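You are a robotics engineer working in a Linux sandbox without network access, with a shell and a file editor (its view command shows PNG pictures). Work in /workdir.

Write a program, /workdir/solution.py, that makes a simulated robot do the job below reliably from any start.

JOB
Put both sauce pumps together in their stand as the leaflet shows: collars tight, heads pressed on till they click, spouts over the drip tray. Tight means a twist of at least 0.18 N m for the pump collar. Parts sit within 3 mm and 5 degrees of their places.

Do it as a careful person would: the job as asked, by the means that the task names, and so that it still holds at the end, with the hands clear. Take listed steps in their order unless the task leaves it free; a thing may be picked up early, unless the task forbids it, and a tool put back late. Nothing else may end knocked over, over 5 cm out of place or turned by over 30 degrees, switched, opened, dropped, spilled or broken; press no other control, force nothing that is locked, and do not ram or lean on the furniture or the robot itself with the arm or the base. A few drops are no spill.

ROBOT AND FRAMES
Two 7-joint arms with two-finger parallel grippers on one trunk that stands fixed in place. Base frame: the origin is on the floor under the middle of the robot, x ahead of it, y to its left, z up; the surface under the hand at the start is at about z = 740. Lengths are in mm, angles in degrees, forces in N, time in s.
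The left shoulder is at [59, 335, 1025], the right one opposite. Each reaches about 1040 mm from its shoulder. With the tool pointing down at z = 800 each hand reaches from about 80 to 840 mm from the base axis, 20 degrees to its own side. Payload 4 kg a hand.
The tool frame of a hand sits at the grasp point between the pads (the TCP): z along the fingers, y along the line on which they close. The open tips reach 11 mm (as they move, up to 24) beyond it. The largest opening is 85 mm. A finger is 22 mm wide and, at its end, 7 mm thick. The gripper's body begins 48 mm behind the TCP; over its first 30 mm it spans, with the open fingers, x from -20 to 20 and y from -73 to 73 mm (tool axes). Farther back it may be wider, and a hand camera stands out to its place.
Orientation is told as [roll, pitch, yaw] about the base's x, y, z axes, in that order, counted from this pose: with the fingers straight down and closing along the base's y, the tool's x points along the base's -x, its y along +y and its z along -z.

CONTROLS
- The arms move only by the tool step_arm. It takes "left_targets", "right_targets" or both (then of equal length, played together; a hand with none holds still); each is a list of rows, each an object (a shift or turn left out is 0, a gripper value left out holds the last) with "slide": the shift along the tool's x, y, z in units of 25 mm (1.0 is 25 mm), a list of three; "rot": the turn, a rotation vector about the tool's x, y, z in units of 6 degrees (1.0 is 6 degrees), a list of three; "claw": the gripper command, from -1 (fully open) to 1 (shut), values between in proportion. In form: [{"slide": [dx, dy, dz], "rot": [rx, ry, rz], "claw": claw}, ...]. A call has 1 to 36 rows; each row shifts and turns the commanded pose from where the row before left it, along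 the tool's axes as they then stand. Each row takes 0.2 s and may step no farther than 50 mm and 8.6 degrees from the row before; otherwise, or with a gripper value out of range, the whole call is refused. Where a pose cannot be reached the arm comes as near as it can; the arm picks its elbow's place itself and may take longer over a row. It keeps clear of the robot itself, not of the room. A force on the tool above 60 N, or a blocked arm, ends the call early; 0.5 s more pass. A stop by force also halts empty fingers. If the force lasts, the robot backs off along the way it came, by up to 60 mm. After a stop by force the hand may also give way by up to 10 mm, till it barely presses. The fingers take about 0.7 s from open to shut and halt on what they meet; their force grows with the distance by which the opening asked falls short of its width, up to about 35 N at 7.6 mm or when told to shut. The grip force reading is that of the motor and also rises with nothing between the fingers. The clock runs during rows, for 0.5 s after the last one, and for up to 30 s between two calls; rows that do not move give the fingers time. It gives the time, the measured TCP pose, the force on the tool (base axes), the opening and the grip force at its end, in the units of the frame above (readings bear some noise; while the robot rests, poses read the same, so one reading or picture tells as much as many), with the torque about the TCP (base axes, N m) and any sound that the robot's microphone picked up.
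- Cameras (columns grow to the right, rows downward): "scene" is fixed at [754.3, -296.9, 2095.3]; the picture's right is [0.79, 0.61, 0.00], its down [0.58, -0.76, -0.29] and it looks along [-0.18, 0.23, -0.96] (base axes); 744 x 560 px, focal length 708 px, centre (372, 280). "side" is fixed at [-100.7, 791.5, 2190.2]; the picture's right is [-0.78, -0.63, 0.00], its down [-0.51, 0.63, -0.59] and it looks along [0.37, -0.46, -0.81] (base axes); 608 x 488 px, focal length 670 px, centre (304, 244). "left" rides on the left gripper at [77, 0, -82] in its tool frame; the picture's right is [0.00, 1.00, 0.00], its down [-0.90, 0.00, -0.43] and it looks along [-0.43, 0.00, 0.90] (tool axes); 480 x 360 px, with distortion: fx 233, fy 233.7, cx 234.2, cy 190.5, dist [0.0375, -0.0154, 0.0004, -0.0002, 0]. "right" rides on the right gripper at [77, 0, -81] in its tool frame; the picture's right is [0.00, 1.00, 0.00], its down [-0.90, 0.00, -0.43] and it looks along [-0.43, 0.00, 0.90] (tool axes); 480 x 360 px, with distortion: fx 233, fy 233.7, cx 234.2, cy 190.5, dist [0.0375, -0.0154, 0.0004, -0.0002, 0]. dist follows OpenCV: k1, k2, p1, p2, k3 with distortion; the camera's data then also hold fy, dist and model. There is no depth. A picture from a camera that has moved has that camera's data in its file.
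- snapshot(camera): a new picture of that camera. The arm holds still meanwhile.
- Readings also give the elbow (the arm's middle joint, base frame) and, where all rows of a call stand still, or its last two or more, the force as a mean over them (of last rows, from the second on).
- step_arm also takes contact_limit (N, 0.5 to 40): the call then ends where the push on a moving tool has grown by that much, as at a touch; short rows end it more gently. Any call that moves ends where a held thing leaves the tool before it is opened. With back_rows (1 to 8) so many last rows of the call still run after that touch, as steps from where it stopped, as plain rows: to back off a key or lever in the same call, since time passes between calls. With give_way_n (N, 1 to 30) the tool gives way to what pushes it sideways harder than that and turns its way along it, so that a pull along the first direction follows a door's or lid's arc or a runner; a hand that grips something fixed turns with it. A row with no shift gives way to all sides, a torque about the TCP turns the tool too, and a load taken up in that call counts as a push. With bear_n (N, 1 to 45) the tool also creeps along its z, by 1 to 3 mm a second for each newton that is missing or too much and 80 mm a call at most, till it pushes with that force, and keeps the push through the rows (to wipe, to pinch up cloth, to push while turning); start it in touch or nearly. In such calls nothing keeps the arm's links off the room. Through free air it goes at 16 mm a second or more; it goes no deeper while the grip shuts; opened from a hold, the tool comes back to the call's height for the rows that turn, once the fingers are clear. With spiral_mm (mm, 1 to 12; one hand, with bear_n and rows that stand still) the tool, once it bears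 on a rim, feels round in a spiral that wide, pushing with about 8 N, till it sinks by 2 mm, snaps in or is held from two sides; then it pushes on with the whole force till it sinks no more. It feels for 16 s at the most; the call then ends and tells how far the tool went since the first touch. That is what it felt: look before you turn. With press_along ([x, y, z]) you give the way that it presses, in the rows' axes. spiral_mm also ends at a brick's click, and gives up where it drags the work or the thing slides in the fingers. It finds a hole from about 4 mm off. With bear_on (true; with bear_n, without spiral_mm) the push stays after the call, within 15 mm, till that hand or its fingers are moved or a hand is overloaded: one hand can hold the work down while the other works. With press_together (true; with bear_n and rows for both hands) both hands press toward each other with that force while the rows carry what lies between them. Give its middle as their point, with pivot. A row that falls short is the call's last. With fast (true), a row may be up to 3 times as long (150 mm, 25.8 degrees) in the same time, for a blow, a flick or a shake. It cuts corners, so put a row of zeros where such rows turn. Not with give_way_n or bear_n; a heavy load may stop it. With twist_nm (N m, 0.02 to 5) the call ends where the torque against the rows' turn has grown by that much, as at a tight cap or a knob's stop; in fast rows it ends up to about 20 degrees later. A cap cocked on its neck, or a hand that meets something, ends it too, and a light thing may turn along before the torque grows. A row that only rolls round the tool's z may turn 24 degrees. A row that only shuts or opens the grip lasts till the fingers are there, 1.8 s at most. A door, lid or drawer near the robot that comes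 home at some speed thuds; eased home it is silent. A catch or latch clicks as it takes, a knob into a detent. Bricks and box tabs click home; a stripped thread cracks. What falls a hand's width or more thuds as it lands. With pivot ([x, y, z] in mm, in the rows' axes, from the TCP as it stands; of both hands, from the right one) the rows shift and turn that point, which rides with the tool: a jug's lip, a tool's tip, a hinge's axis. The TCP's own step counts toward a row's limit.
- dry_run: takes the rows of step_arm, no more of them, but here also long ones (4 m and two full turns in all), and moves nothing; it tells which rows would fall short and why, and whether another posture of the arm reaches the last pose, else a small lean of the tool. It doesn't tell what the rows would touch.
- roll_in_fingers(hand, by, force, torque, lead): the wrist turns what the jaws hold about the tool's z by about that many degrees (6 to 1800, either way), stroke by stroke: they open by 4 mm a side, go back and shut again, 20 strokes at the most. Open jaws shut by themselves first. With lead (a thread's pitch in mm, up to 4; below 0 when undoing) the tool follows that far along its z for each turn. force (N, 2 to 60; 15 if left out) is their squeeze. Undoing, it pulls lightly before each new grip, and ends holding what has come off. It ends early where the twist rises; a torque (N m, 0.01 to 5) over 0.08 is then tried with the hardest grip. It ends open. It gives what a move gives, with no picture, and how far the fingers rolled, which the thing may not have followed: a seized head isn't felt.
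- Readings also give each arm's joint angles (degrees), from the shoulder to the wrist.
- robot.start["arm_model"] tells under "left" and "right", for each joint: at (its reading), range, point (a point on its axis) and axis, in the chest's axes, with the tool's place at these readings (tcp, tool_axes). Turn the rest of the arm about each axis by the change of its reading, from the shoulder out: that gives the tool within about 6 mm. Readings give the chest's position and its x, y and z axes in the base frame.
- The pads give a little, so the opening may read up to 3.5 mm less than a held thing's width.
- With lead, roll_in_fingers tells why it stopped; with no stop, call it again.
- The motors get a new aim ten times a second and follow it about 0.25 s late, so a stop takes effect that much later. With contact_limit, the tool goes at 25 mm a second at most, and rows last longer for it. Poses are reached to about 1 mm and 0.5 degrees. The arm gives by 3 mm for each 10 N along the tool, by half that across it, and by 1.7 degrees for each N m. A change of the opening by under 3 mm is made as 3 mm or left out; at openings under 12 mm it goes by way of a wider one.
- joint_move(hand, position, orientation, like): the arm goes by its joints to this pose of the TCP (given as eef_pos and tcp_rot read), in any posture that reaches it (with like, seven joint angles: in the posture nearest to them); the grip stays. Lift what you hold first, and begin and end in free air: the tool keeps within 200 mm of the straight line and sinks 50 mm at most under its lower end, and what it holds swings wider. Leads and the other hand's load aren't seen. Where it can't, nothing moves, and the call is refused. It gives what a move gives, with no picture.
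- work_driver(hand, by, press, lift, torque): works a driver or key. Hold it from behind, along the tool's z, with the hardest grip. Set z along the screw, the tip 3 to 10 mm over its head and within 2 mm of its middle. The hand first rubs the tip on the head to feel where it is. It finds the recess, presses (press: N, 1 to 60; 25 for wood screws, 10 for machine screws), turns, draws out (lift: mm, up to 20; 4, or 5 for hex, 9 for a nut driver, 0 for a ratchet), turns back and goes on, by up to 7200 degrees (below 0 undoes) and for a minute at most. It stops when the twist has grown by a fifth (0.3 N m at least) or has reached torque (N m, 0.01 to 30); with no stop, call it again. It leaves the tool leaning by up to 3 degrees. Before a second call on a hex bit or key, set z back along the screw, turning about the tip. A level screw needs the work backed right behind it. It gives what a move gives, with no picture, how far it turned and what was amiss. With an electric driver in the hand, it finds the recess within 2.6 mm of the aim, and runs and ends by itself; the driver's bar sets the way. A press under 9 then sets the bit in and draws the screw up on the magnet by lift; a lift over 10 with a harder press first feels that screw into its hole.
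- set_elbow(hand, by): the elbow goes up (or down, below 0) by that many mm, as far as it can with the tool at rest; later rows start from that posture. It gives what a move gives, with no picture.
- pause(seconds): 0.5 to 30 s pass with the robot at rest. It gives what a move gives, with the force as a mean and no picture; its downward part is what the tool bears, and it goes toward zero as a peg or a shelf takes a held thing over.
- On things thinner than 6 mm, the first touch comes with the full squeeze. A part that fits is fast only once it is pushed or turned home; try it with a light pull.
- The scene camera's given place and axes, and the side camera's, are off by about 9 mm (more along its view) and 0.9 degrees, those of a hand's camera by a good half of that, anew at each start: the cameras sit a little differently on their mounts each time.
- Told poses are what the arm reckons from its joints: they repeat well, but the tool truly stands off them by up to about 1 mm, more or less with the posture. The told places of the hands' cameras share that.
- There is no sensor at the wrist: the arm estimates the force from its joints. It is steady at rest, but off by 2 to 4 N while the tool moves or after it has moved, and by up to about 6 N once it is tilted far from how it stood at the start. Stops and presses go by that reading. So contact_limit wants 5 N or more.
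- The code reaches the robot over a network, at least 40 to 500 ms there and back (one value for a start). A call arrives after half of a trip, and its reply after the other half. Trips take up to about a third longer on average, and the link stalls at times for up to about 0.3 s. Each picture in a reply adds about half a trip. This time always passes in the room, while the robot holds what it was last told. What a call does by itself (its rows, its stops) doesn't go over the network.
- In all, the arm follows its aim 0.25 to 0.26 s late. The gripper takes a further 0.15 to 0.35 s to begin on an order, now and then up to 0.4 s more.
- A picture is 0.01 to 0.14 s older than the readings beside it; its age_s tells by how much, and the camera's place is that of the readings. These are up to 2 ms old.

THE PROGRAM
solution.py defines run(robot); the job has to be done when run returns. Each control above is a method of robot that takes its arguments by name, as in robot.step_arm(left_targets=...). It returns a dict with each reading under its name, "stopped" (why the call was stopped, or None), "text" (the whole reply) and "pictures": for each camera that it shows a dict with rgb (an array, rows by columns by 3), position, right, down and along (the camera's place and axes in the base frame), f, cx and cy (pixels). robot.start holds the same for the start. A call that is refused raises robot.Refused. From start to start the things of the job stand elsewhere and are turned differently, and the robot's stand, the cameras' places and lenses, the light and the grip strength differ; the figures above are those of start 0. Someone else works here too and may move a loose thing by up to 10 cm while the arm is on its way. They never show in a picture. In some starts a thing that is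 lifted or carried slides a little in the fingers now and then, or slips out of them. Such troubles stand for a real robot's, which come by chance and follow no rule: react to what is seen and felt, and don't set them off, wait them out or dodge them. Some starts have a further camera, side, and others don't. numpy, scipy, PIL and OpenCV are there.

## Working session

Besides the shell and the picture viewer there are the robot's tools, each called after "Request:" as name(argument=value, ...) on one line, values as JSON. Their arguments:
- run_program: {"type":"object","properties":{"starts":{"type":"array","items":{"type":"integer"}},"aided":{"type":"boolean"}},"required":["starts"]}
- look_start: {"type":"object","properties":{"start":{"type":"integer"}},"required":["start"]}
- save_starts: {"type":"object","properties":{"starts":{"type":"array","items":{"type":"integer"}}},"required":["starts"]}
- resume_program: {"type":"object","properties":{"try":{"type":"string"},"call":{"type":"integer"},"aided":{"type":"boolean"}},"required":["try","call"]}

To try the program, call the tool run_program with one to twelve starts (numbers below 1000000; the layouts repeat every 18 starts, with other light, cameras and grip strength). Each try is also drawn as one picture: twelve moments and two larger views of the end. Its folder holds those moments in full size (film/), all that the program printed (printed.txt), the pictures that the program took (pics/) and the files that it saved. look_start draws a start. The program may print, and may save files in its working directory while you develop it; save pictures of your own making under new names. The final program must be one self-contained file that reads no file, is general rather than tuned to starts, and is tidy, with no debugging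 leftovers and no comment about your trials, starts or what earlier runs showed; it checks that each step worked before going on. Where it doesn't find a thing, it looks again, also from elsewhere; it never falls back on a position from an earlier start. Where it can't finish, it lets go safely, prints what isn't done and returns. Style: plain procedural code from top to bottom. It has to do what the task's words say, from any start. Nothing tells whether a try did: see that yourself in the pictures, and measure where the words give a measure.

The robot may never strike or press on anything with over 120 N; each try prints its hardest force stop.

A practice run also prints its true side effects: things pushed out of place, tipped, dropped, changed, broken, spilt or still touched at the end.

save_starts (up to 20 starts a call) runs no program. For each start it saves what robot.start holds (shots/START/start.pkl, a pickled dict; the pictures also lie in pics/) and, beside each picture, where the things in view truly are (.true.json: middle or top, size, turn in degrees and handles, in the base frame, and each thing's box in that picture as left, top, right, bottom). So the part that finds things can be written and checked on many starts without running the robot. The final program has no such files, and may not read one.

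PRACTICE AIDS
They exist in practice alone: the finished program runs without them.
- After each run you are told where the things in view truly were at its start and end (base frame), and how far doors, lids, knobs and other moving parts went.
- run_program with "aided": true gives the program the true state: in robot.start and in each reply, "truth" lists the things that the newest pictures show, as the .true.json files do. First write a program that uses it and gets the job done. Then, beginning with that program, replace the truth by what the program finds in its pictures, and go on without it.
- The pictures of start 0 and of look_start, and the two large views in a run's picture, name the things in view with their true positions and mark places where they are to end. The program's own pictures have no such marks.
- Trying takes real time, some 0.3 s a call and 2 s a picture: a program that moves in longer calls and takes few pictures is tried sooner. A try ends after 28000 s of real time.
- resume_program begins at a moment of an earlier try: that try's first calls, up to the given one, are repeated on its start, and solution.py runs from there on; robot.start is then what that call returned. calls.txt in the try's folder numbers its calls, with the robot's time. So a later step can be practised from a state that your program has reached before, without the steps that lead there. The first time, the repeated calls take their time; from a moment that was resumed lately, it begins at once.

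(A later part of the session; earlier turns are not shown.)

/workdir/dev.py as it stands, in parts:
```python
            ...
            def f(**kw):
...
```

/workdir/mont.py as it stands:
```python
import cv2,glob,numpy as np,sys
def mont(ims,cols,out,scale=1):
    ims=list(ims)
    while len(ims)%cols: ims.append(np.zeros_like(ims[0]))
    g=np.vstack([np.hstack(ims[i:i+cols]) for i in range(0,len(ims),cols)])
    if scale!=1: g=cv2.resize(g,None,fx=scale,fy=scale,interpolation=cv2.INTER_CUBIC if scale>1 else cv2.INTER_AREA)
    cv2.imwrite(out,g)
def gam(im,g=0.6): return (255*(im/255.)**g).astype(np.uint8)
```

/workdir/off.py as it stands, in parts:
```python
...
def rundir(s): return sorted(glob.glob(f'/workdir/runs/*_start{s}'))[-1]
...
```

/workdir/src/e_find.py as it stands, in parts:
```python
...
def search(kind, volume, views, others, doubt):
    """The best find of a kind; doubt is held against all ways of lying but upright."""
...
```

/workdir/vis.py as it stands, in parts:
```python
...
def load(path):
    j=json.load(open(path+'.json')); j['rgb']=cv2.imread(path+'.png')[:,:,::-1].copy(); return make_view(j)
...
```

```bash
cd /workdir && cat > tv.sh <<'EOF'
# usage: tv.sh rundir [from] [to] [all] : condensed trace
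f() { if [ -z "$1" ]; then grep -v "refit True\|refit None\|< pick True\|< in_place True\|< insert True\|touch\|< search.*sc \(0.[7-9]\|1\).* err \[ *-\?[0-2]\.[0-9]* *-\?[0-2]\.[0-9]* *-\?[0-2]\.[0-9]* *\]" | awk '{ if ($4=="in" && $5=="hand") { s=$0; sub(/.*moved\(tool\)/,"",s); sub(/ w .*/,"",s); gsub(/[][]/," ",s); n=split(s,a," "); m=0; for(i=1;i<=n;i++){v=a[i]<0?-a[i]:a[i]; if(v>m)m=v}; if (m>2) print } else print }'; else cat; fi; }
sed 's/stopped in row/row/; s/the force on the tool changed by as much as was asked; the */touch /; s/np.float64//g; s/  */ /g' $1/trace.txt | awk -v a=${2:-0} -v b=${3:-9999} '$1>=a && $1<=b || $1!~/^[0-9]/' | grep -v " > [a-z_]* $\|set_elbow" | f $4 | cut -c1-190
EOF
./tv.sh runs/016_start100 168 300; for s in 103 105 109; do echo; ./tv.sh runs/016_start$s 60; done
```

```text
 171 p53 290.9 == install barrel
 173 p53 295.2 < make_plan left price 2.3 tilt 0 w 30 at [544.7 304.7 803.7] 
 191 p58 319.8 == install ball
 192 p58 319.8 < make_plan left price 7.8 tilt 0 w 14 at [394.3 166.1 757. ] cpu 3
 211 p64 344.7 < ball_inside 0.5481351 w 27.6 42.9 
 211 p64 344.7 == install ball
 213 p64 350.2 < make_plan right price 8.1 tilt 0 w 14 at [ 455.5 -202.9 756.7] cpu 2
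 228 p68 368.8 ! step_arm right {} None ['heard: thud'] [445.6, -40.4, 880.4] F [-0.3, -0.4, 0.0] w 27.3
 232 p70 373.1 < ball_inside 0.5068552 w 27.6 27.3 
 232 p70 373.1 == install plunger
 233 p70 373.1 < make_plan right price 0.3 tilt 0 w 11 at [ 530.7 -393.1 791.6] 
 251 p75 399.7 ! step_arm right {'bear_n': 10, 'spiral_mm': 4} None [] [539.5, -40.2, 890.0] F [-1.0, -3.3, 8.3] w 10.9
 255 p76 422.0 ! step_arm right {'bear_n': 10, 'spiral_mm': 4} None [] [538.3, -40.9, 889.3] F [-0.2, 0.3, 7.6] w 10.9
 258 p77 442.3 == install plunger
 260 p77 445.9 < make_plan left price 2.0 tilt 15 w 11 at [283.4 231.7 801. ] 
 277 p82 471.1 == install collar
 279 p82 478.3 < make_plan right price 2.8 tilt 0 w 42 at [ 509.7 -300.3 763.2] 
 292 p86 495.4 < refit False plunger [538.1 -41.1 841.3] yaw 180 tilt 0.0 sc 0.42 | err [ 0.1 -1.1 -0.7] tyaw 154.0 ttilt 0 
 293 p86 496.9 < insert False w 23.7 42.1 
 299 p87 505.5 < put_down None w 23.7 54.9 
 300 p87 505.5 < make_plan right price 2.6 tilt 0 w 42 at [ 580. -180. 763.3] 

 76 p28 188.6 == install chocolate jar
 78 p28 194.2 < make_plan right price 3.5 tilt 15 w 74 at [ 650.6 -411.7 780.1] 
 95 p33 225.6 == install lid
 97 p33 230.0 < make_plan left price 1.4 tilt 0 w 32 at [502.9 331.8 751.7] 
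 114 p38 258.5 == install lid
 116 p38 263.8 < make_plan right price 1.4 tilt 0 w 32 at [ 593.2 -234.2 756.8] 
 125 p40 279.8 ! step_arm right {} row 9 (right hand): the held thing left the tool; the commanded pose is now the ['heard: thud'] [538.4, -183.6, 908.9] F [1.0, -1.2, -0.1] w 0.0
 125 p40 282.5 < insert False w 45.1 0.0 
 127 p40 286.5 < put_down None w 45.1 44.8 
 127 p40 286.5 > take_stock missing ['lid']
 144 p47 320.9 < take_stock missing [] cpu 3
 145 p47 320.9 < make_plan right price 1.3 tilt 0 w 32 at [ 553.5 -199.4 757.4] 
 162 p52 354.6 == install barrel
 163 p52 354.6 < make_plan right price 2.3 tilt 0 w 30 at [ 519.2 -327.9 803.8] 
 180 p57 385.5 == install barrel
 182 p57 390.4 < make_plan left price 2.3 tilt 0 w 30 at [347.4 238.2 803.8] 
 199 p62 419.3 == install ball
 201 p62 426.5 < make_plan right price 8.2 tilt 0 w 14 at [ 664.1 -325.4 746.6] cpu 2
 220 p68 456.8 < ball_inside 0.42839718 w 42.8 27.7 
 220 p68 456.8 == install ball
 222 p68 462.1 < make_plan left price 11.0 tilt 0 w 14 at [635. 86. 746.3] 
 241 p74 493.3 < ball_inside 0.68614906 w 27.7 27.7 
 241 p74 493.3 == install plunger
 243 p74 498.3 < make_plan right price 0.4 tilt 0 w 11 at [ 482.9 -251.9 802.1] 
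 260 p79 526.6 == install plunger
 262 p79 531.2 < make_plan left price 0.3 tilt 0 w 11 at [542.9 221.4 802. ] 
 279 p84 560.8 == install collar
 281 p84 568.3 < make_plan right price 3.4 tilt 0 w 42 at [ 417.8 -220.2 763.3] cpu 2
 301 p88 603.6 ! roll_in_fingers right {'by': 900, 'force': 15, 'torque': 0.3, 'lead': 3} the twist at the wrist rose to the torque asked for [] [558.4, -75.1, 864.3] F [1.7, -0.5, 1.8] w 60
 306 p88 672.8 < tighten ('right', True) w 24.1 54.9 
 307 p89 672.8 == install collar
 308 p89 672.8 < make_plan right price 3.5 tilt 0 w 42 at [437.6 78.7 759.7] 
 329 p93 715.0 ! roll_in_fingers right {'by': 900, 'force': 15, 'torque': 0.3, 'lead': 3} the twist at the wrist rose to the torque asked for [] [462.2, -74.2, 865.0] F [0.8, -0.1, -0.5] w 6
 336 p93 786.0 < tighten ('right', False) w 24.1 54.9 
 336 p93 786.0 > take_stock missing ['collar']
 352 p100 818.9 < search collar [257.2 9.4 762.1] yaw 90 tilt 102.7 sc 0.61 | err [-205.8 85.4 -83.9] tyaw 131.0 ttilt 0 
 352 p100 818.9 < take_stock missing [] 
 352 p100 818.9 < make_plan NONE 

 78 p29 173.9 == install chocolate jar
 80 p29 178.1 < make_plan right price 1.8 tilt 15 w 54 at [ 550.2 -378.3 778.8] 
 98 p34 205.0 == install lid
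 100 p34 209.3 < make_plan left price 1.3 tilt 0 w 32 at [501.9 407.9 745.7] 
 113 p38 229.5 < refit False chocolate jar [545.3 -40.1 787.2] yaw -79 tilt 0.0 sc 0.39 | err [-0.7 -0.1 0.2] tyaw 101.0 ttilt 0 
 114 p38 231.2 < insert False w 32.0 67.2 
 120 p39 243.0 < put_down None w 45.3 67.2 
 121 p39 243.0 < make_plan left price 1.1 tilt 0 w 32 at [540. 260. 756.4] 
 138 p44 266.1 == install lid
 140 p44 270.9 < make_plan right price 1.3 tilt 0 w 32 at [ 589.1 -214.1 756.5] 
 157 p49 296.6 == install barrel
 159 p49 303.1 < make_plan left price 2.3 tilt 0 w 30 at [454. 310.5 803.3] 
 176 p54 328.7 == install barrel
 178 p54 333.7 < make_plan right price 2.3 tilt 0 w 30 at [ 441.4 -385.4 793.9] 
 195 p59 359.9 == install ball
 197 p59 367.7 < make_plan left price 5.9 tilt 0 w 14 at [585.3 349.8 756.7] cpu 3
 213 p63 394.0 ! step_arm left {} None ['heard: thud'] [546.9, -40.0, 881.0] F [-0.3, -0.1, 1.1] w 27.1
 217 p65 399.0 < ball_inside 0.362954 w 27.1 42.3 
 217 p65 399.0 == install ball
 219 p65 404.4 < make_plan right price 8.4 tilt 0 w 14 at [ 529.1 -214.4 756.5] 
 238 p71 429.2 < ball_inside 0.33627376 w 27.1 26.9 
 238 p71 429.2 == install plunger
 240 p71 433.7 < make_plan left price 0.4 tilt 0 w 11 at [407.2 328.5 801.2] 
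 253 p75 451.3 in hand moved(tool) [ 1.2 -0.1 -0.2] [0.6 2.6 0.3] w 10.8 plunger [547.5 -40.8 909.7] yaw 146 tilt 2.5 sc 0.48 | err [-0.5 0.2 -3.3] tyaw -35.0 ttilt 1
 257 p76 458.4 == install plunger
 259 p76 463.1 < make_plan right price 0.5 tilt 0 w 11 at [ 497.2 -263.2 801.7] 
 276 p81 489.0 == install collar
 278 p81 495.4 < make_plan left price 2.9 tilt 0 w 42 at [555.7 155.8 763.1] 
 298 p85 525.7 ! roll_in_fingers left {'by': 900, 'force': 15, 'torque': 0.3, 'lead': 3} the twist at the wrist rose to the torque asked for [] [544.9, -40.8, 864.6] F [-0.4, 0.4, -0.2] w 60
 303 p85 603.1 < tighten ('left', True) w 54.7 23.7 
 306 p87 607.8 == install collar
 308 p87 613.3 < make_plan right price 3.9 tilt 0 w 42 at [ 379.9 -179.9 763. ] 
 328 p91 644.5 ! roll_in_fingers right {'by': 900, 'force': 15, 'torque': 0.3, 'lead': 3} the twist at the wrist rose to the torque asked for [] [526.5, 55.0, 863.4] F [1.4, -0.1, 0.3] w 60.
 333 p91 721.5 < tighten ('right', True) w 54.7 55.7 
 338 p94 732.5 < in_place False w 54.7 55.7 
 338 p94 732.5 > take_stock missing ['collar']
 354 p101 759.4 < search collar [206. 21.6 771.6] yaw -96 tilt 95.7 sc 0.52 | err [-321. -32.4 -74.4] tyaw -108.0 ttilt 0 
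 370 p108 790.0 < search collar [215.1 173.4 789.1] yaw 98 tilt 93.7 sc 0.37 | err [-311.9 119.4 -56.9] tyaw -108.0 ttilt 0 
 387 p115 820.7 < search collar [206.8 50.6 761. ] yaw -91 tilt 75.9 sc 0.61 | err [-320.2 -3.4 -85. ] tyaw -108.0 ttilt 0 
 387 p115 820.7 < take_stock missing [] cpu 5
 391 p115 826.5 < make_plan left price 8.4 tilt 45 w 42 at [206.8 50.6 761. ] 
 394 p116 835.4 < refit False collar [206.8 50.6 761. ] yaw 0 tilt 75.9 sc 0.10 | err [-320.2 -3.4 -85. ] tyaw -108.0 ttilt 0 
 394 p116 835.4 < pick False w 54.7 85.1 
 394 p116 835.4 > take_stock missing ['collar']
 411 p123 868.8 < search collar [564.3 -88.8 780.8] yaw -0 tilt 178.4 sc 0.44 | err [ 18.3 -47.8 -65.2] tyaw 27.0 ttilt 0 
 428 p130 900.5 < search collar [ 203. -462.4 758.2] yaw -3 tilt 25.8 sc 0.35 | err [-343. -421.4 -87.8] tyaw 27.0 ttilt 0 
 445 p137 931.1 < search collar [196.8 456.7 757.1] yaw 0 tilt 176.3 sc 0.43 | err [-330.2 402.7 -88.9] tyaw -108.0 ttilt 0 
 462 p144 961.5 < search collar [ 755.8 -200.9 790.2] yaw -1 tilt 15.8 sc 0.54 | err [ 209.8 -159.9 -55.8] tyaw 27.0 ttilt 0 
 479 p151 993.2 < search collar [200.8 31.4 762.7] yaw 0 tilt 6.3 sc 0.33 | err [-326.2 -22.6 -83.3] tyaw -108.0 ttilt 0 
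 496 p158 1024.2 < search collar [ 207. -212. 765.8] yaw -1 tilt 152.4 sc 0.37 | err [-339. -171. -80.2] tyaw 27.0 ttilt 0 
 496 p158 1024.2 < take_stock missing ['collar'] cpu 9

 77 p28 164.5 == install chocolate jar
 79 p28 170.5 < make_plan right price 1.2 tilt 15 w 54 at [ 617. -333.5 780.9] 
 97 p33 193.3 ! step_arm right {'bear_n': 10, 'spiral_mm': 4} row 8 (right hand): it sank and bears again, or is held from two sides; the com [] [538.7, 11.0, 822.0] F [-0.6, -0.5, 3.5] w 54
 100 p34 199.8 == install lid
 101 p34 199.8 < make_plan right price 1.2 tilt 0 w 32 at [ 522.8 -239.3 757.5] 
 110 p36 212.1 ! step_arm right {} row 5 (right hand): the held thing left the tool; the commanded pose is now the ['heard: thud'] [518.1, -179.8, 906.7] F [-0.7, -2.5, 0.9] w 0.0
 110 p36 213.6 < insert False w 67.2 0.0 
 112 p36 217.1 < put_down None w 67.2 45.2 
 112 p36 217.1 > take_stock missing ['lid']
 128 p43 241.7 < take_stock missing [] cpu 3
 129 p43 241.7 < make_plan right price 1.2 tilt 0 w 32 at [ 522.1 -240.5 757.7] 
 139 p46 258.4 in hand moved(tool) [-0.4 0. 1.2] [-0.2 -0.3 3.4] w 32.0 lid [502.5 28.9 883.7] yaw 156 tilt 0.2 sc 0.62 | err [-1.5 0.9 0.7] tyaw -24.0 ttilt 0
 146 p48 265.0 == install lid
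 148 p48 269.1 < make_plan left price 1.6 tilt 0 w 32 at [476.5 384.3 748.1] 
 158 p51 288.0 in hand moved(tool) [ 0.3 -0. 0.8] [-0.1 1.3 -3. ] w 32.0 lid [413.6 60. 883.2] yaw 163 tilt 1.5 sc 0.69 | err [-0.4 0. 0.2] tyaw 163.0 ttilt 1
 165 p53 294.5 == install barrel
 167 p53 298.6 < make_plan right price 2.4 tilt 0 w 30 at [ 588.5 -216.2 803.9] 
 184 p58 321.5 == install barrel
 186 p58 339.8 < make_plan left price 29.6 tilt 90 w 22 DETOUR at [662.9 153.5 751.9] cpu 14
 201 p61 363.7 < put_down None w 34.8 42.8 
 202 p61 363.7 < make_plan left price 15.9 tilt 75 w 30 at [540. 180. 763.7] 
 221 p66 399.5 < refit False barrel [450.9 45.9 805.7] yaw -20 tilt 0.0 sc 0.42 | err [-0.1 -1.1 -0.3] tyaw -101.0 ttilt 0 
 223 p67 407.4 == install ball
 224 p67 407.4 < make_plan left price 9.9 tilt 0 w 14 at [317.9 192.8 757.1] cpu 3
 243 p73 434.2 < ball_inside 0.2244146 w 26.8 42.8 
 243 p73 434.2 == install ball
 245 p73 439.3 < make_plan right price 10.4 tilt 0 w 14 at [ 374.3 -308. 756.8] 
 264 p79 461.9 < ball_inside 0.3635411 w 26.8 27.2 
 264 p79 461.9 == install plunger
 266 p79 465.9 < make_plan left price 0.4 tilt 0 w 11 at [506.9 300.6 801.6] 
 283 p84 488.2 == install plunger
 285 p84 492.2 < make_plan right price 0.4 tilt 0 w 11 at [ 434.5 -240.8 802. ] 
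 293 p86 501.7 ! step_arm right {} row 3 (right hand): the held thing left the tool; the commanded pose is now the [] [433.2, -241.9, 875.6] F [-1.4, 1.1, 2.0] w 0.0
 295 p86 505.8 < put_down None w 23.5 24.0 
 295 p86 505.8 > take_stock missing ['plunger']
 311 p93 531.3 < take_stock missing [] cpu 2
 312 p93 531.3 < make_plan right price 0.4 tilt 0 w 11 at [ 433.4 -237.1 802.3] 
 325 p97 551.9 in hand moved(tool) [ 1.3 0.1 -0.4] [ 0.2 3.4 -0.1] w 10.8 plunger [451.5 48.2 911. ] yaw -140 tilt 3.4 sc 0.54 | err [ 0.5 0.2 -3. ] tyaw 48.0 ttilt 4
 328 p98 554.6 in hand moved(tool) [ 1.2 -0. -0.5] [-0.1 3.3 0.1] w 10.8 plunger [451.5 48.4 911. ] yaw -140 tilt 3.2 sc 0.47 | err [ 1.5 1.4 -3. ] tyaw 48.0 ttilt 9
 330 p98 556.4 ! step_arm right {'bear_n': 10, 'spiral_mm': 4} row 8 (right hand): it sank and bears again, or is held from two sides; the com [] [445.7, 49.6, 918.5] F [0.5, 0.0, 2.9] w 10.
 332 p99 575.5 in hand moved(tool) [-6.3 -0.2 -0.6] [ 0.7 -15.2 1.1] w 10.8 plunger [444.5 42.3 911.5] yaw -142 tilt 15.3 sc 0.47 | err [-1.5 -1.7 -3.5] tyaw 51.0 ttilt 20
 336 p100 582.4 == install collar
 338 p100 588.2 < make_plan left price 2.8 tilt 0 w 42 at [458.4 146.4 763.3] cpu 2
 358 p104 617.6 ! roll_in_fingers left {'by': 900, 'force': 15, 'torque': 0.3, 'lead': 3} the twist at the wrist rose to the torque asked for [] [539.9, 14.1, 864.6] F [-1.1, -0.5, -0.2] w 6
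 363 p104 684.2 < tighten ('left', True) w 55.2 23.5 
 364 p105 684.2 == install collar
 366 p105 692.2 < make_plan right price 3.9 tilt 0 w 42 at [ 379.6 -180. 763.3] 
 386 p109 720.7 ! roll_in_fingers right {'by': 900, 'force': 15, 'torque': 0.3, 'lead': 3} the twist at the wrist rose to the torque asked for [] [450.1, 46.7, 865.0] F [-0.9, 0.5, 1.3] w 62
 393 p109 790.4 < tighten ('right', False) w 55.2 54.8 
 393 p109 790.4 > take_stock missing ['collar']
 409 p116 815.6 < search collar [201.1 17.5 762.7] yaw -4 tilt 30.1 sc 0.32 | err [-248.9 -29.5 -83.3] tyaw -32.0 ttilt 0 
 425 p123 843.6 < search collar [798.4 499.5 763.6] yaw 3 tilt 31.9 sc 0.37 | err [258.4 485.5 -82.4] tyaw -130.0 ttilt 0 
 442 p130 871.6 < search collar [207.1 50.1 759.5] yaw 91 tilt 104.3 sc 0.62 | err [-242.9 3.1 -86.5] tyaw -32.0 ttilt 0 
 442 p130 871.6 < take_stock missing [] cpu 5
 442 p130 871.6 < make_plan NONE 
```

```bash
cd /workdir && ./tv.sh runs/016_start100 300 | head -30; for s in 106 107; do echo; ./tv.sh runs/016_start$s 230 | head -70; done;  ./tv.sh runs/016_start110 330;
```

```text
 300 p87 505.5 < make_plan right price 2.6 tilt 0 w 42 at [ 580. -180. 763.3] 
 320 p91 533.3 ! roll_in_fingers right {'by': 900, 'force': 15, 'torque': 0.3, 'lead': 3} the twist at the wrist rose to the torque asked for [] [539.0, -41.5, 865.8] F [0.1, 0.3, 0.3] w 62.
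 326 p91 611.3 < tighten ('right', True) w 23.7 54.9 
 327 p92 611.3 == install collar
 329 p92 615.9 < make_plan left price 4.5 tilt 0 w 42 at [342.4 167.8 763.4] 
 345 p97 638.1 < refit False plunger [445.1 -41.2 841.3] yaw 180 tilt 0.0 sc 0.37 | err [ 0.1 -1.2 -61.7] tyaw 25.0 ttilt 0 
 346 p97 639.6 < insert False w 41.1 54.9 
 349 p98 645.6 ! step_arm left {} row 5 (left hand): the force on the tool passed its limit at 60 N (the readings [] [548.0, 175.9, 837.5] F [1.2, -0.4, 2.4] w 40.3
 352 p98 650.8 < put_down None w 55.1 54.9 
 353 p98 650.8 < make_plan left price 2.8 tilt 0 w 42 at [540. 180. 763.3] 
 356 p99 654.2 < refit False collar [540. 180. 763.3] yaw 155 tilt 0.0 sc 0.41 | err [ -2. 0. -72.7] tyaw 170.0 ttilt 0 
 356 p99 654.2 < pick False w 55.1 54.9 
 356 p99 654.2 > take_stock missing ['collar']
 372 p106 679.5 < search collar [546.9 -89.6 761. ] yaw -3 tilt 87.5 sc 0.78 | err [ 5.9 -47.6 -85. ] tyaw -161.0 ttilt 0 
 372 p106 679.5 < take_stock missing [] 
 372 p106 679.5 < make_plan NONE 

 233 p71 439.9 == install plunger
 235 p71 444.5 < make_plan left price 2.8 tilt 15 w 11 at [315.6 210.4 802. ] 
 253 p76 477.3 ! step_arm left {'bear_n': 10, 'spiral_mm': 4} None [] [532.2, -110.1, 895.2] F [0.0, -4.0, 4.1] w 10.9
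 257 p77 500.6 ! step_arm left {'bear_n': 10, 'spiral_mm': 4} None [] [533.5, -105.4, 894.1] F [-1.2, -4.8, 5.1] w 10.9
 261 p78 524.0 ! step_arm left {'bear_n': 10, 'spiral_mm': 4} None [] [533.0, -107.2, 892.8] F [-1.7, -5.0, 6.5] w 10.9
 262 p78 543.2 < insert False w 10.9 23.8 
 268 p79 553.8 < put_down None w 23.8 23.8 
 270 p79 558.8 < make_plan right price 0.4 tilt 0 w 11 at [ 340. -220. 802.] 
 287 p84 585.1 == install collar
 289 p84 590.4 < make_plan left price 2.9 tilt 0 w 42 at [516.8 334.5 753.5] 
 309 p88 624.7 ! roll_in_fingers left {'by': 900, 'force': 15, 'torque': 0.3, 'lead': 3} the twist at the wrist rose to the torque asked for [] [540.8, -16.3, 865.1] F [-2.3, -1.7, -2.5] w 6
 315 p88 694.2 < tighten ('left', True) w 54.8 23.8 
 316 p89 694.2 == install collar
 318 p89 702.6 < make_plan right price 4.6 tilt 0 w 42 at [ 390. -270.2 762.9] 
 338 p93 735.2 ! roll_in_fingers right {'by': 900, 'force': 15, 'torque': 0.3, 'lead': 3} the twist at the wrist rose to the torque asked for [] [537.1, -112.0, 865.9] F [-0.2, -0.1, 0.3] w 
 343 p93 812.4 < tighten ('right', True) w 54.8 54.8 
 344 p94 812.4 == install head
 346 p94 816.6 < make_plan left price 1.7 tilt 0 w 34 at [365.2 196.2 765.3] 
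 364 p99 848.0 ! step_arm left {'bear_n': 10, 'spiral_mm': 4} None [] [544.6, -16.5, 922.8] F [-5.8, 0.7, 6.7] w 33.7
 365 p99 865.6 ! step_arm left {'bear_n': 18} None ['heard: snap'] [544.7, -17.1, 918.0] F [-6.8, 1.0, 17.5] w 33.7
 372 p102 882.2 < in_place False w 46.5 54.8 
 372 p102 882.2 > take_stock missing ['head']
 388 p109 914.3 < search head [ 498.9 -173.2 764.6] yaw -89 tilt 0.1 sc 0.75 | err [ -9.1 -158.2 -133.4] tyaw -92.0 ttilt 4 
 388 p109 914.3 < take_stock missing [] cpu 2
 390 p109 920.5 < make_plan right price 4.1 tilt 0 w 34 at [ 447.1 -452.9 753.2] 
 400 p112 939.1 in hand moved(tool) [-1.4 0.1 5.5] [-0.2 6.9 0.2] w 33.3 head [473.6 -40.3 916. ] yaw -93 tilt 6.8 sc 0.61 | err [-0.4 -0.3 -2. ] tyaw -92.0 ttilt 6
 400 p112 939.1 < refit False plunger [539.5 -15. 841.2] yaw -93 tilt 0.0 sc 0.13 | err [-3.5 1. -0.8] tyaw -161.0 ttilt 0 
 400 p112 939.1 < insert False w 85.1 33.3 
 406 p113 949.7 < put_down None w 85.1 46.5 
 407 p113 949.7 < make_plan right price 0.3 tilt 0 w 34 at [340. 20. 755.4] 
 416 p115 963.1 ! step_arm right {} row 5 (right hand): the held thing left the tool; the commanded pose is now the [] [358.7, 30.0, 946.7] F [-0.5, 1.1, -0.8] w 0.0
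 416 p115 964.8 < insert False w 85.1 0.0 
 418 p115 968.2 < put_down None w 85.1 46.9 
 418 p115 968.2 > take_stock missing ['head']
 434 p122 997.7 < refit False head [ 498.9 -173.2 764.6] yaw -89 tilt 0.1 sc 0.21 | err [ -9.1 -158.2 -133.4] tyaw -92.0 ttilt 4 
 434 p122 997.7 < search head [792.1 45.7 774.3] yaw 68 tilt 35.1 sc 0.56 | err [ 284.1 60.7 -123.7] tyaw -92.0 ttilt 4 
 451 p129 1034.1 < search head [217.2 263. 757.8] yaw 178 tilt 4.6 sc 0.35 | err [-167.8 210. 4.8] tyaw -73.0 ttilt 0 cpu 2
 468 p136 1068.5 < search head [713.8 82.1 752.6] yaw -57 tilt 71.7 sc 0.60 | err [ 205.8 97.1 -145.4] tyaw -92.0 ttilt 4 
 468 p136 1068.5 < take_stock missing [] cpu 9
 470 p136 1074.5 < make_plan left price 3.2 tilt 15 w 34 at [401.4 58.9 755.4] 
 480 p139 1093.7 < refit False plunger [539.5 -15. 841.2] yaw -93 tilt 0.0 sc 0.20 | err [-3.5 1. -0.8] tyaw -161.0 ttilt 0 
 480 p139 1093.7 < insert False w 33.3 85.1 
 486 p140 1109.4 < put_down None w 45.9 85.1 
 487 p140 1109.4 < make_plan left price 1.8 tilt 15 w 34 at [340. 340. 755.4] 
 498 p143 1130.9 < refit False plunger [539.5 -15. 841.2] yaw -93 tilt 0.0 sc 0.22 | err [-3.5 1. -0.8] tyaw -161.0 ttilt 0 
 498 p143 1130.9 < insert False w 33.3 85.1 
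 504 p144 1143.0 < put_down None w 45.9 85.1 
 505 p144 1143.0 < make_plan left price 1.9 tilt 15 w 34 at [340. 180. 765.4] 
 515 p147 1160.2 < refit False plunger [539.5 -15. 841.2] yaw -93 tilt 0.0 sc 0.18 | err [-3.5 1. -0.8] tyaw -161.0 ttilt 0 
 515 p147 1160.2 < insert False w 33.3 85.1 
 516 p147 1160.2 ! step_arm left {} row 11 (left hand): the held thing left the tool; the commanded pose is now the [] [406.1, 142.7, 947.2] F [-2.2, -2.4, -2.5] w 0.0
 518 p147 1167.0 < put_down None w 46.5 85.1 
 518 p147 1167.0 > take_stock missing ['head']
 534 p154 1197.4 < refit False head [713.8 82.1 752.6] yaw -57 tilt 71.7 sc 0.08 | err [ 205.8 97.1 -145.4] tyaw -92.0 ttilt 4 
 534 p154 1197.4 < search head [ 492.7 -197.3 747.6] yaw 161 tilt 171.3 sc 0.86 | err [ -15.3 -182.3 -150.4] tyaw -92.0 ttilt 4 
 534 p154 1197.4 < search head [ 498.9 -174.7 762.8] yaw -89 tilt 1.0 sc 0.77 | err [ -9.1 -159.7 -135.2] tyaw -92.0 ttilt 4 
 534 p154 1197.4 < take_stock missing [] cpu 4
 536 p154 1205.7 < make_plan right price 16.8 tilt 30 w 34 at [ 516.5 -174.3 765.2] 
 540 p155 1212.6 < refit False head [ 492.7 -197.3 747.6] yaw 161 tilt 171.3 sc 0.09 | err [ -15.3 -182.3 -150.4] tyaw -92.0 ttilt 4 
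 540 p155 1212.6 < refit False head [ 498.9 -174.7 762.8] yaw -89 tilt 1.0 sc 0.17 | err [ -9.1 -159.7 -135.2] tyaw -92.0 ttilt 4 
 540 p155 1212.6 < pick False w 85.1 46.5 
 540 p155 1212.6 > take_stock missing ['head', 'head']
 556 p162 1243.6 < search head [803.2 74. 767.5] yaw 97 tilt 23.9 sc 0.54 | err [ 295.2 89. -130.5] tyaw -92.0 ttilt 4 
 556 p162 1243.6 < search head [803.2 74. 767.5] yaw 97 tilt 23.9 sc 0.54 | err [ 295.2 89. -130.5] tyaw -92.0 ttilt 4 
 573 p169 1279.9 < search head [ 221.8 -221.8 761.6] yaw -1 tilt 7.2 sc 0.35 | err [-220.2 -256.8 1.6] tyaw 13.0 ttilt 176 cpu 3
 573 p169 1279.9 < search head [ 221.8 -221.8 761.6] yaw -1 tilt 7.2 sc 0.35 | err [-220.2 -256.8 1.6] tyaw 13.0 ttilt 176 cpu 3
 590 p176 1317.1 < search head [206.2 90.1 761.2] yaw 154 tilt 69.9 sc 0.64 | err [-235.8 55.1 1.2] tyaw 13.0 ttilt 176 
 590 p176 1317.1 < search head [707.4 76. 757.7] yaw -62 tilt 71.5 sc 0.60 | err [ 199.4 91. -140.3] tyaw -92.0 ttilt 4 
 590 p176 1317.1 < take_stock missing [] cpu 14
 590 p176 1317.1 < make_plan NONE 

 231 p70 445.2 ! step_arm right {'bear_n': 10, 'spiral_mm': 4} None [] [596.9, -56.6, 890.4] F [1.5, 2.5, 6.2] w 10.8
 235 p71 468.7 ! step_arm right {'bear_n': 10, 'spiral_mm': 4} None [] [595.9, -52.6, 889.4] F [-1.3, 0.7, 7.2] w 10.8
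 238 p72 489.6 == install plunger
 240 p72 494.1 < make_plan left price 0.4 tilt 0 w 11 at [489.4 323.2 802.2] 
 257 p77 522.2 == install collar
 259 p77 528.8 < make_plan right price 2.8 tilt 0 w 42 at [ 483.9 -160.6 763.4] cpu 2
 279 p81 562.2 ! roll_in_fingers right {'by': 900, 'force': 15, 'torque': 0.3, 'lead': 3} the twist at the wrist rose to the torque asked for [] [597.6, -51.4, 865.7] F [0.2, -0.9, 0.4] w 61
 284 p81 630.5 < tighten ('right', True) w 23.5 54.7 
 290 p84 646.3 == install collar
 292 p84 651.5 < make_plan left price 4.5 tilt 15 w 42 at [497.5 133. 761.1] 
 313 p88 688.8 ! roll_in_fingers left {'by': 900, 'force': 15, 'torque': 0.3, 'lead': 3} the twist at the wrist rose to the torque asked for [] [502.7, -30.2, 866.0] F [1.9, 0.9, 0.5] w 61.9
 318 p88 768.3 < tighten ('left', True) w 54.7 54.7 
 319 p89 768.3 == install head
 321 p89 773.1 < make_plan right price 1.2 tilt 0 w 34 at [ 478.7 -249.7 765.1] 
 335 p93 799.5 < refit False plunger [596.4 -51.9 841.2] yaw 167 tilt 0.0 sc 0.37 | err [-0.6 0.1 -0.8] tyaw -63.0 ttilt 0 
 336 p93 801.5 < insert False w 54.7 33.6 
 342 p94 812.6 < put_down None w 54.7 46.1 
 343 p94 812.6 < make_plan right price 0.6 tilt 0 w 34 at [380. 20. 755.4] 
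 359 p99 838.5 < refit False plunger [593.2 -53. 841.2] yaw 167 tilt 0.0 sc 0.43 | err [-3.8 -1. -0.8] tyaw -63.0 ttilt 0 
 360 p99 840.5 < insert False w 54.7 33.1 
 366 p100 851.0 < put_down None w 54.7 47.3 
 367 p100 851.0 < make_plan right price 0.5 tilt 0 w 34 at [ 460. -220. 765.4] 
 380 p104 870.2 < refit False plunger [595.9 -51.2 841.2] yaw 167 tilt 0.0 sc 0.35 | err [-1.1 0.8 -0.8] tyaw -63.0 ttilt 0 
 381 p104 872.2 < insert False w 54.7 33.1 
 383 p105 875.4 in hand moved(tool) [0.2 0. 1.4] [-0.5 -3.3 0.2] w 33.1 head [ 613.7 -203.2 920.9] yaw -161 tilt 3.3 sc 0.74 | err [-0.3 -0.2 -0.1] tyaw -160.0 ttilt 5
 387 p105 882.7 < put_down None w 54.7 47.3 
 388 p105 882.7 < make_plan right price 0.5 tilt 0 w 34 at [ 620. -220. 765.4] 
 401 p109 901.8 < refit False plunger [595.9 -51.1 841.2] yaw 167 tilt 0.0 sc 0.44 | err [-1.1 0.9 -0.8] tyaw -63.0 ttilt 0 
 402 p109 903.8 < insert False w 54.7 33.1 
 408 p110 914.5 < put_down None w 54.7 47.3 
 409 p110 914.5 < make_plan right price 0.5 tilt 0 w 34 at [ 620. -220. 765.4] 
 422 p114 933.6 < refit False plunger [595.5 -51.5 841.2] yaw 167 tilt 0.0 sc 0.37 | err [-1.5 0.5 -0.8] tyaw -63.0 ttilt 0 
 423 p114 935.6 < insert False w 54.7 33.1 
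 429 p115 945.9 < put_down None w 54.7 47.3 
 430 p115 945.9 < make_plan right price 0.5 tilt 0 w 34 at [ 460. -220. 765.4] 
 443 p119 964.8 in hand moved(tool) [ 0.4 -0.1 1.5] [-0.1 -4.1 -0.1] w 33.1 head [603.6 -15.8 910.5] yaw 167 tilt 4.1 sc 0.66 | err [-0.4 0.2 0.5] tyaw 167.0 ttilt 5
 443 p119 964.8 < refit False plunger [595.5 -51.3 841.2] yaw 167 tilt 0.0 sc 0.38 | err [-1.5 0.7 -0.8] tyaw -63.0 ttilt 0 
 444 p119 966.8 < insert False w 54.7 33.1 
 451 p120 978.7 < put_down None w 54.7 47.3 
 452 p120 978.7 < make_plan right price 0.5 tilt 0 w 34 at [ 620. -220. 765.4] 
 468 p125 1001.5 < refit False plunger [594.1 -51.8 841.2] yaw 167 tilt 0.0 sc 0.41 | err [-2.9 0.2 -0.8] tyaw -63.0 ttilt 0 
 469 p125 1003.5 < insert False w 54.7 33.1 
 475 p126 1014.5 < put_down None w 54.7 47.3 
 476 p126 1014.5 < make_plan right price 0.5 tilt 0 w 34 at [ 620. -220. 765.4] 
 486 p129 1030.9 < refit False plunger [594.1 -51.8 841.2] yaw 167 tilt 0.0 sc 0.42 | err [-2.9 0.2 -0.8] tyaw -63.0 ttilt 0 
 486 p129 1030.9 < insert False w 54.7 33.1 
 492 p130 1042.0 < put_down None w 54.7 46.1 
 332 p92 706.6 == install head
 334 p92 713.0 < make_plan right price 0.8 tilt 0 w 34 at [ 472.2 -291.9 764.6] 
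 344 p95 731.2 in hand moved(tool) [-0.4 0.1 1.3] [-0.1 2.6 0. ] w 33.1 head [430.8 37.1 921.3] yaw -100 tilt 2.7 sc 0.57 | err [-0.2 0.1 0.3] tyaw -100.0 ttilt 3
 347 p96 734.0 < refit False plunger [499.1 53.1 841.3] yaw -100 tilt 0.0 sc 0.38 | err [-0.9 0.1 -0.7] tyaw 93.0 ttilt 0 
 348 p96 735.8 < insert False w 55.6 33.1 
 354 p97 746.2 < put_down None w 55.6 47.2 
 355 p97 746.2 < make_plan right price 0.4 tilt 0 w 34 at [ 620. -220. 765.4] 
 373 p102 770.3 ! step_arm right {'bear_n': 10, 'spiral_mm': 4} None [] [498.2, 53.9, 922.5] F [2.8, -1.1, 7.0] w 33.1
 374 p102 787.6 ! step_arm right {'bear_n': 18} None ['heard: snap'] [498.3, 54.0, 918.3] F [-0.4, -3.2, 18.0] w 33.1
 377 p103 793.2 == install head
 379 p103 797.6 < make_plan left price 2.0 tilt 15 w 34 at [404.8 269.9 764.1] 
 389 p106 814.4 in hand moved(tool) [0.6 0.3 0.9] [-0.5 2.8 -1. ] w 33.5 head [411.1 -50.3 937.2] yaw -99 tilt 2.7 sc 0.58 | err [-0.9 0.7 -0.8] tyaw -98.0 ttilt 3
 397 p108 822.4 ! step_arm left {'bear_n': 10, 'spiral_mm': 4} None [] [484.7, -43.5, 921.5] F [3.2, 0.5, 7.5] w 33.5
 398 p108 839.7 ! step_arm left {'bear_n': 18} None ['heard: snap'] [485.1, -43.0, 917.3] F [-0.8, 3.2, 17.8] w 33.5
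 401 p109 845.2 == install tray
 403 p109 849.6 < make_plan right price 15.9 tilt 45 w 41 at [ 372.1 -304.5 759. ] 
 417 p113 879.9 in hand moved(tool) [ 6.3 -0.4 8.1] [-0.1 7.6 0.4] w 41.2 tray [403.9 22.2 758.7] yaw -100 tilt 7.8 sc 0.78 | err [ 2.9 1.2 -8.3] tyaw 80.0 ttilt 1
```

```bash
cd /workdir && cat > t26.py <<'EOF'
from off import *
for s in (102,103,105,106,107,109,110,100):
    d=rundir(s); L=pickle.load(open(d+'/log.pkl','rb'))
    for i,(n,k,r) in enumerate(L):
        if n=='roll_in_fingers':
            h=k['hand']; rolled=[l for l in r['text'].split('\n') if 'rolled' in l]
            seq=[]
            for n2,k2,r2 in L[i+1:i+6]:
                if n2!='step_arm' or r2[h+'_width']>50: break
                seq.append((r2[h+'_torque'][2],r2[h+'_tcp_rot'][2],r2[h+'_width']))
            print(s,i,rolled,r[h+'_torque'][2],seq)
EOF
python t26.py
```

```text
102 269 ['fingers rolled: 712.0'] 0.0 [(0.01, 1.8, 42.0), (0.07, -1.4, 42.0), (0.47, -3.5, 42.0)]
102 298 ['fingers rolled: 722.0'] -0.14 [(-0.13, 84.7, 41.2), (-0.11, 81.9, 41.2), (0.39, 79.9, 41.6)]
103 301 ['fingers rolled: 717.0'] -0.15 [(-0.13, 115.1, 42.0), (-0.13, 112.3, 42.0), (0.34, 110.0, 42.0)]
103 329 ['fingers rolled: 716.0'] -0.08 [(-0.07, 105.5, 42.0), (-0.16, 102.7, 42.0), (0.09, 100.4, 42.0), (-0.01, 96.9, 42.0), (0.08, 94.1, 41.7)]
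105 298 ['fingers rolled: 721.0'] 0.03 [(0.03, 125.6, 41.6), (0.09, 122.8, 41.6), (0.52, 120.5, 42.1)]
105 328 ['fingers rolled: 721.0'] -0.2 [(-0.2, -155.6, 41.6), (-0.17, -158.3, 41.6), (0.34, -160.3, 41.6)]
106 309 ['fingers rolled: 712.0'] 0.07 [(0.07, 36.7, 41.9), (0.26, 34.2, 41.9), (0.35, 31.3, 41.9), (0.5, 28.3, 41.6)]
106 338 ['fingers rolled: 733.0'] 0.09 [(0.09, 172.3, 40.9), (0.32, 169.9, 40.9), (0.78, 167.8, 40.9)]
107 279 ['fingers rolled: 702.0'] -0.11 [(-0.11, 83.2, 40.8), (-0.24, 80.5, 40.8), (0.56, 78.8, 40.8)]
107 313 ['fingers rolled: 709.0'] -0.1 [(-0.05, 123.9, 42.0), (0.12, 121.1, 42.0), (0.42, 118.6, 42.0)]
109 358 ['fingers rolled: 722.0'] -0.13 [(-0.1, 35.0, 41.2), (-0.1, 32.4, 41.2), (0.47, 30.3, 41.2)]
109 386 ['fingers rolled: 717.0'] 0.04 [(0.03, 146.0, 41.5), (0.03, 143.1, 41.5), (0.31, 140.5, 41.5), (0.21, 137.3, 41.2), (0.34, 134.5, 40.8)]
110 292 ['fingers rolled: 728.0'] 0.04 [(0.04, 112.5, 41.2), (0.1, 109.3, 41.2), (0.2, 107.0, 40.8), (0.56, 104.5, 40.8)]
110 321 ['fingers rolled: 692.0'] -0.04 [(-0.03, 7.9, 41.6), (0.03, 4.8, 41.6), (0.36, 2.3, 41.6)]
100 320 ['fingers rolled: 720.0'] -0.02 [(-0.03, 164.1, 41.1), (0.05, 161.3, 41.1), (0.21, 158.5, 41.1), (0.39, 155.9, 40.8)]
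```

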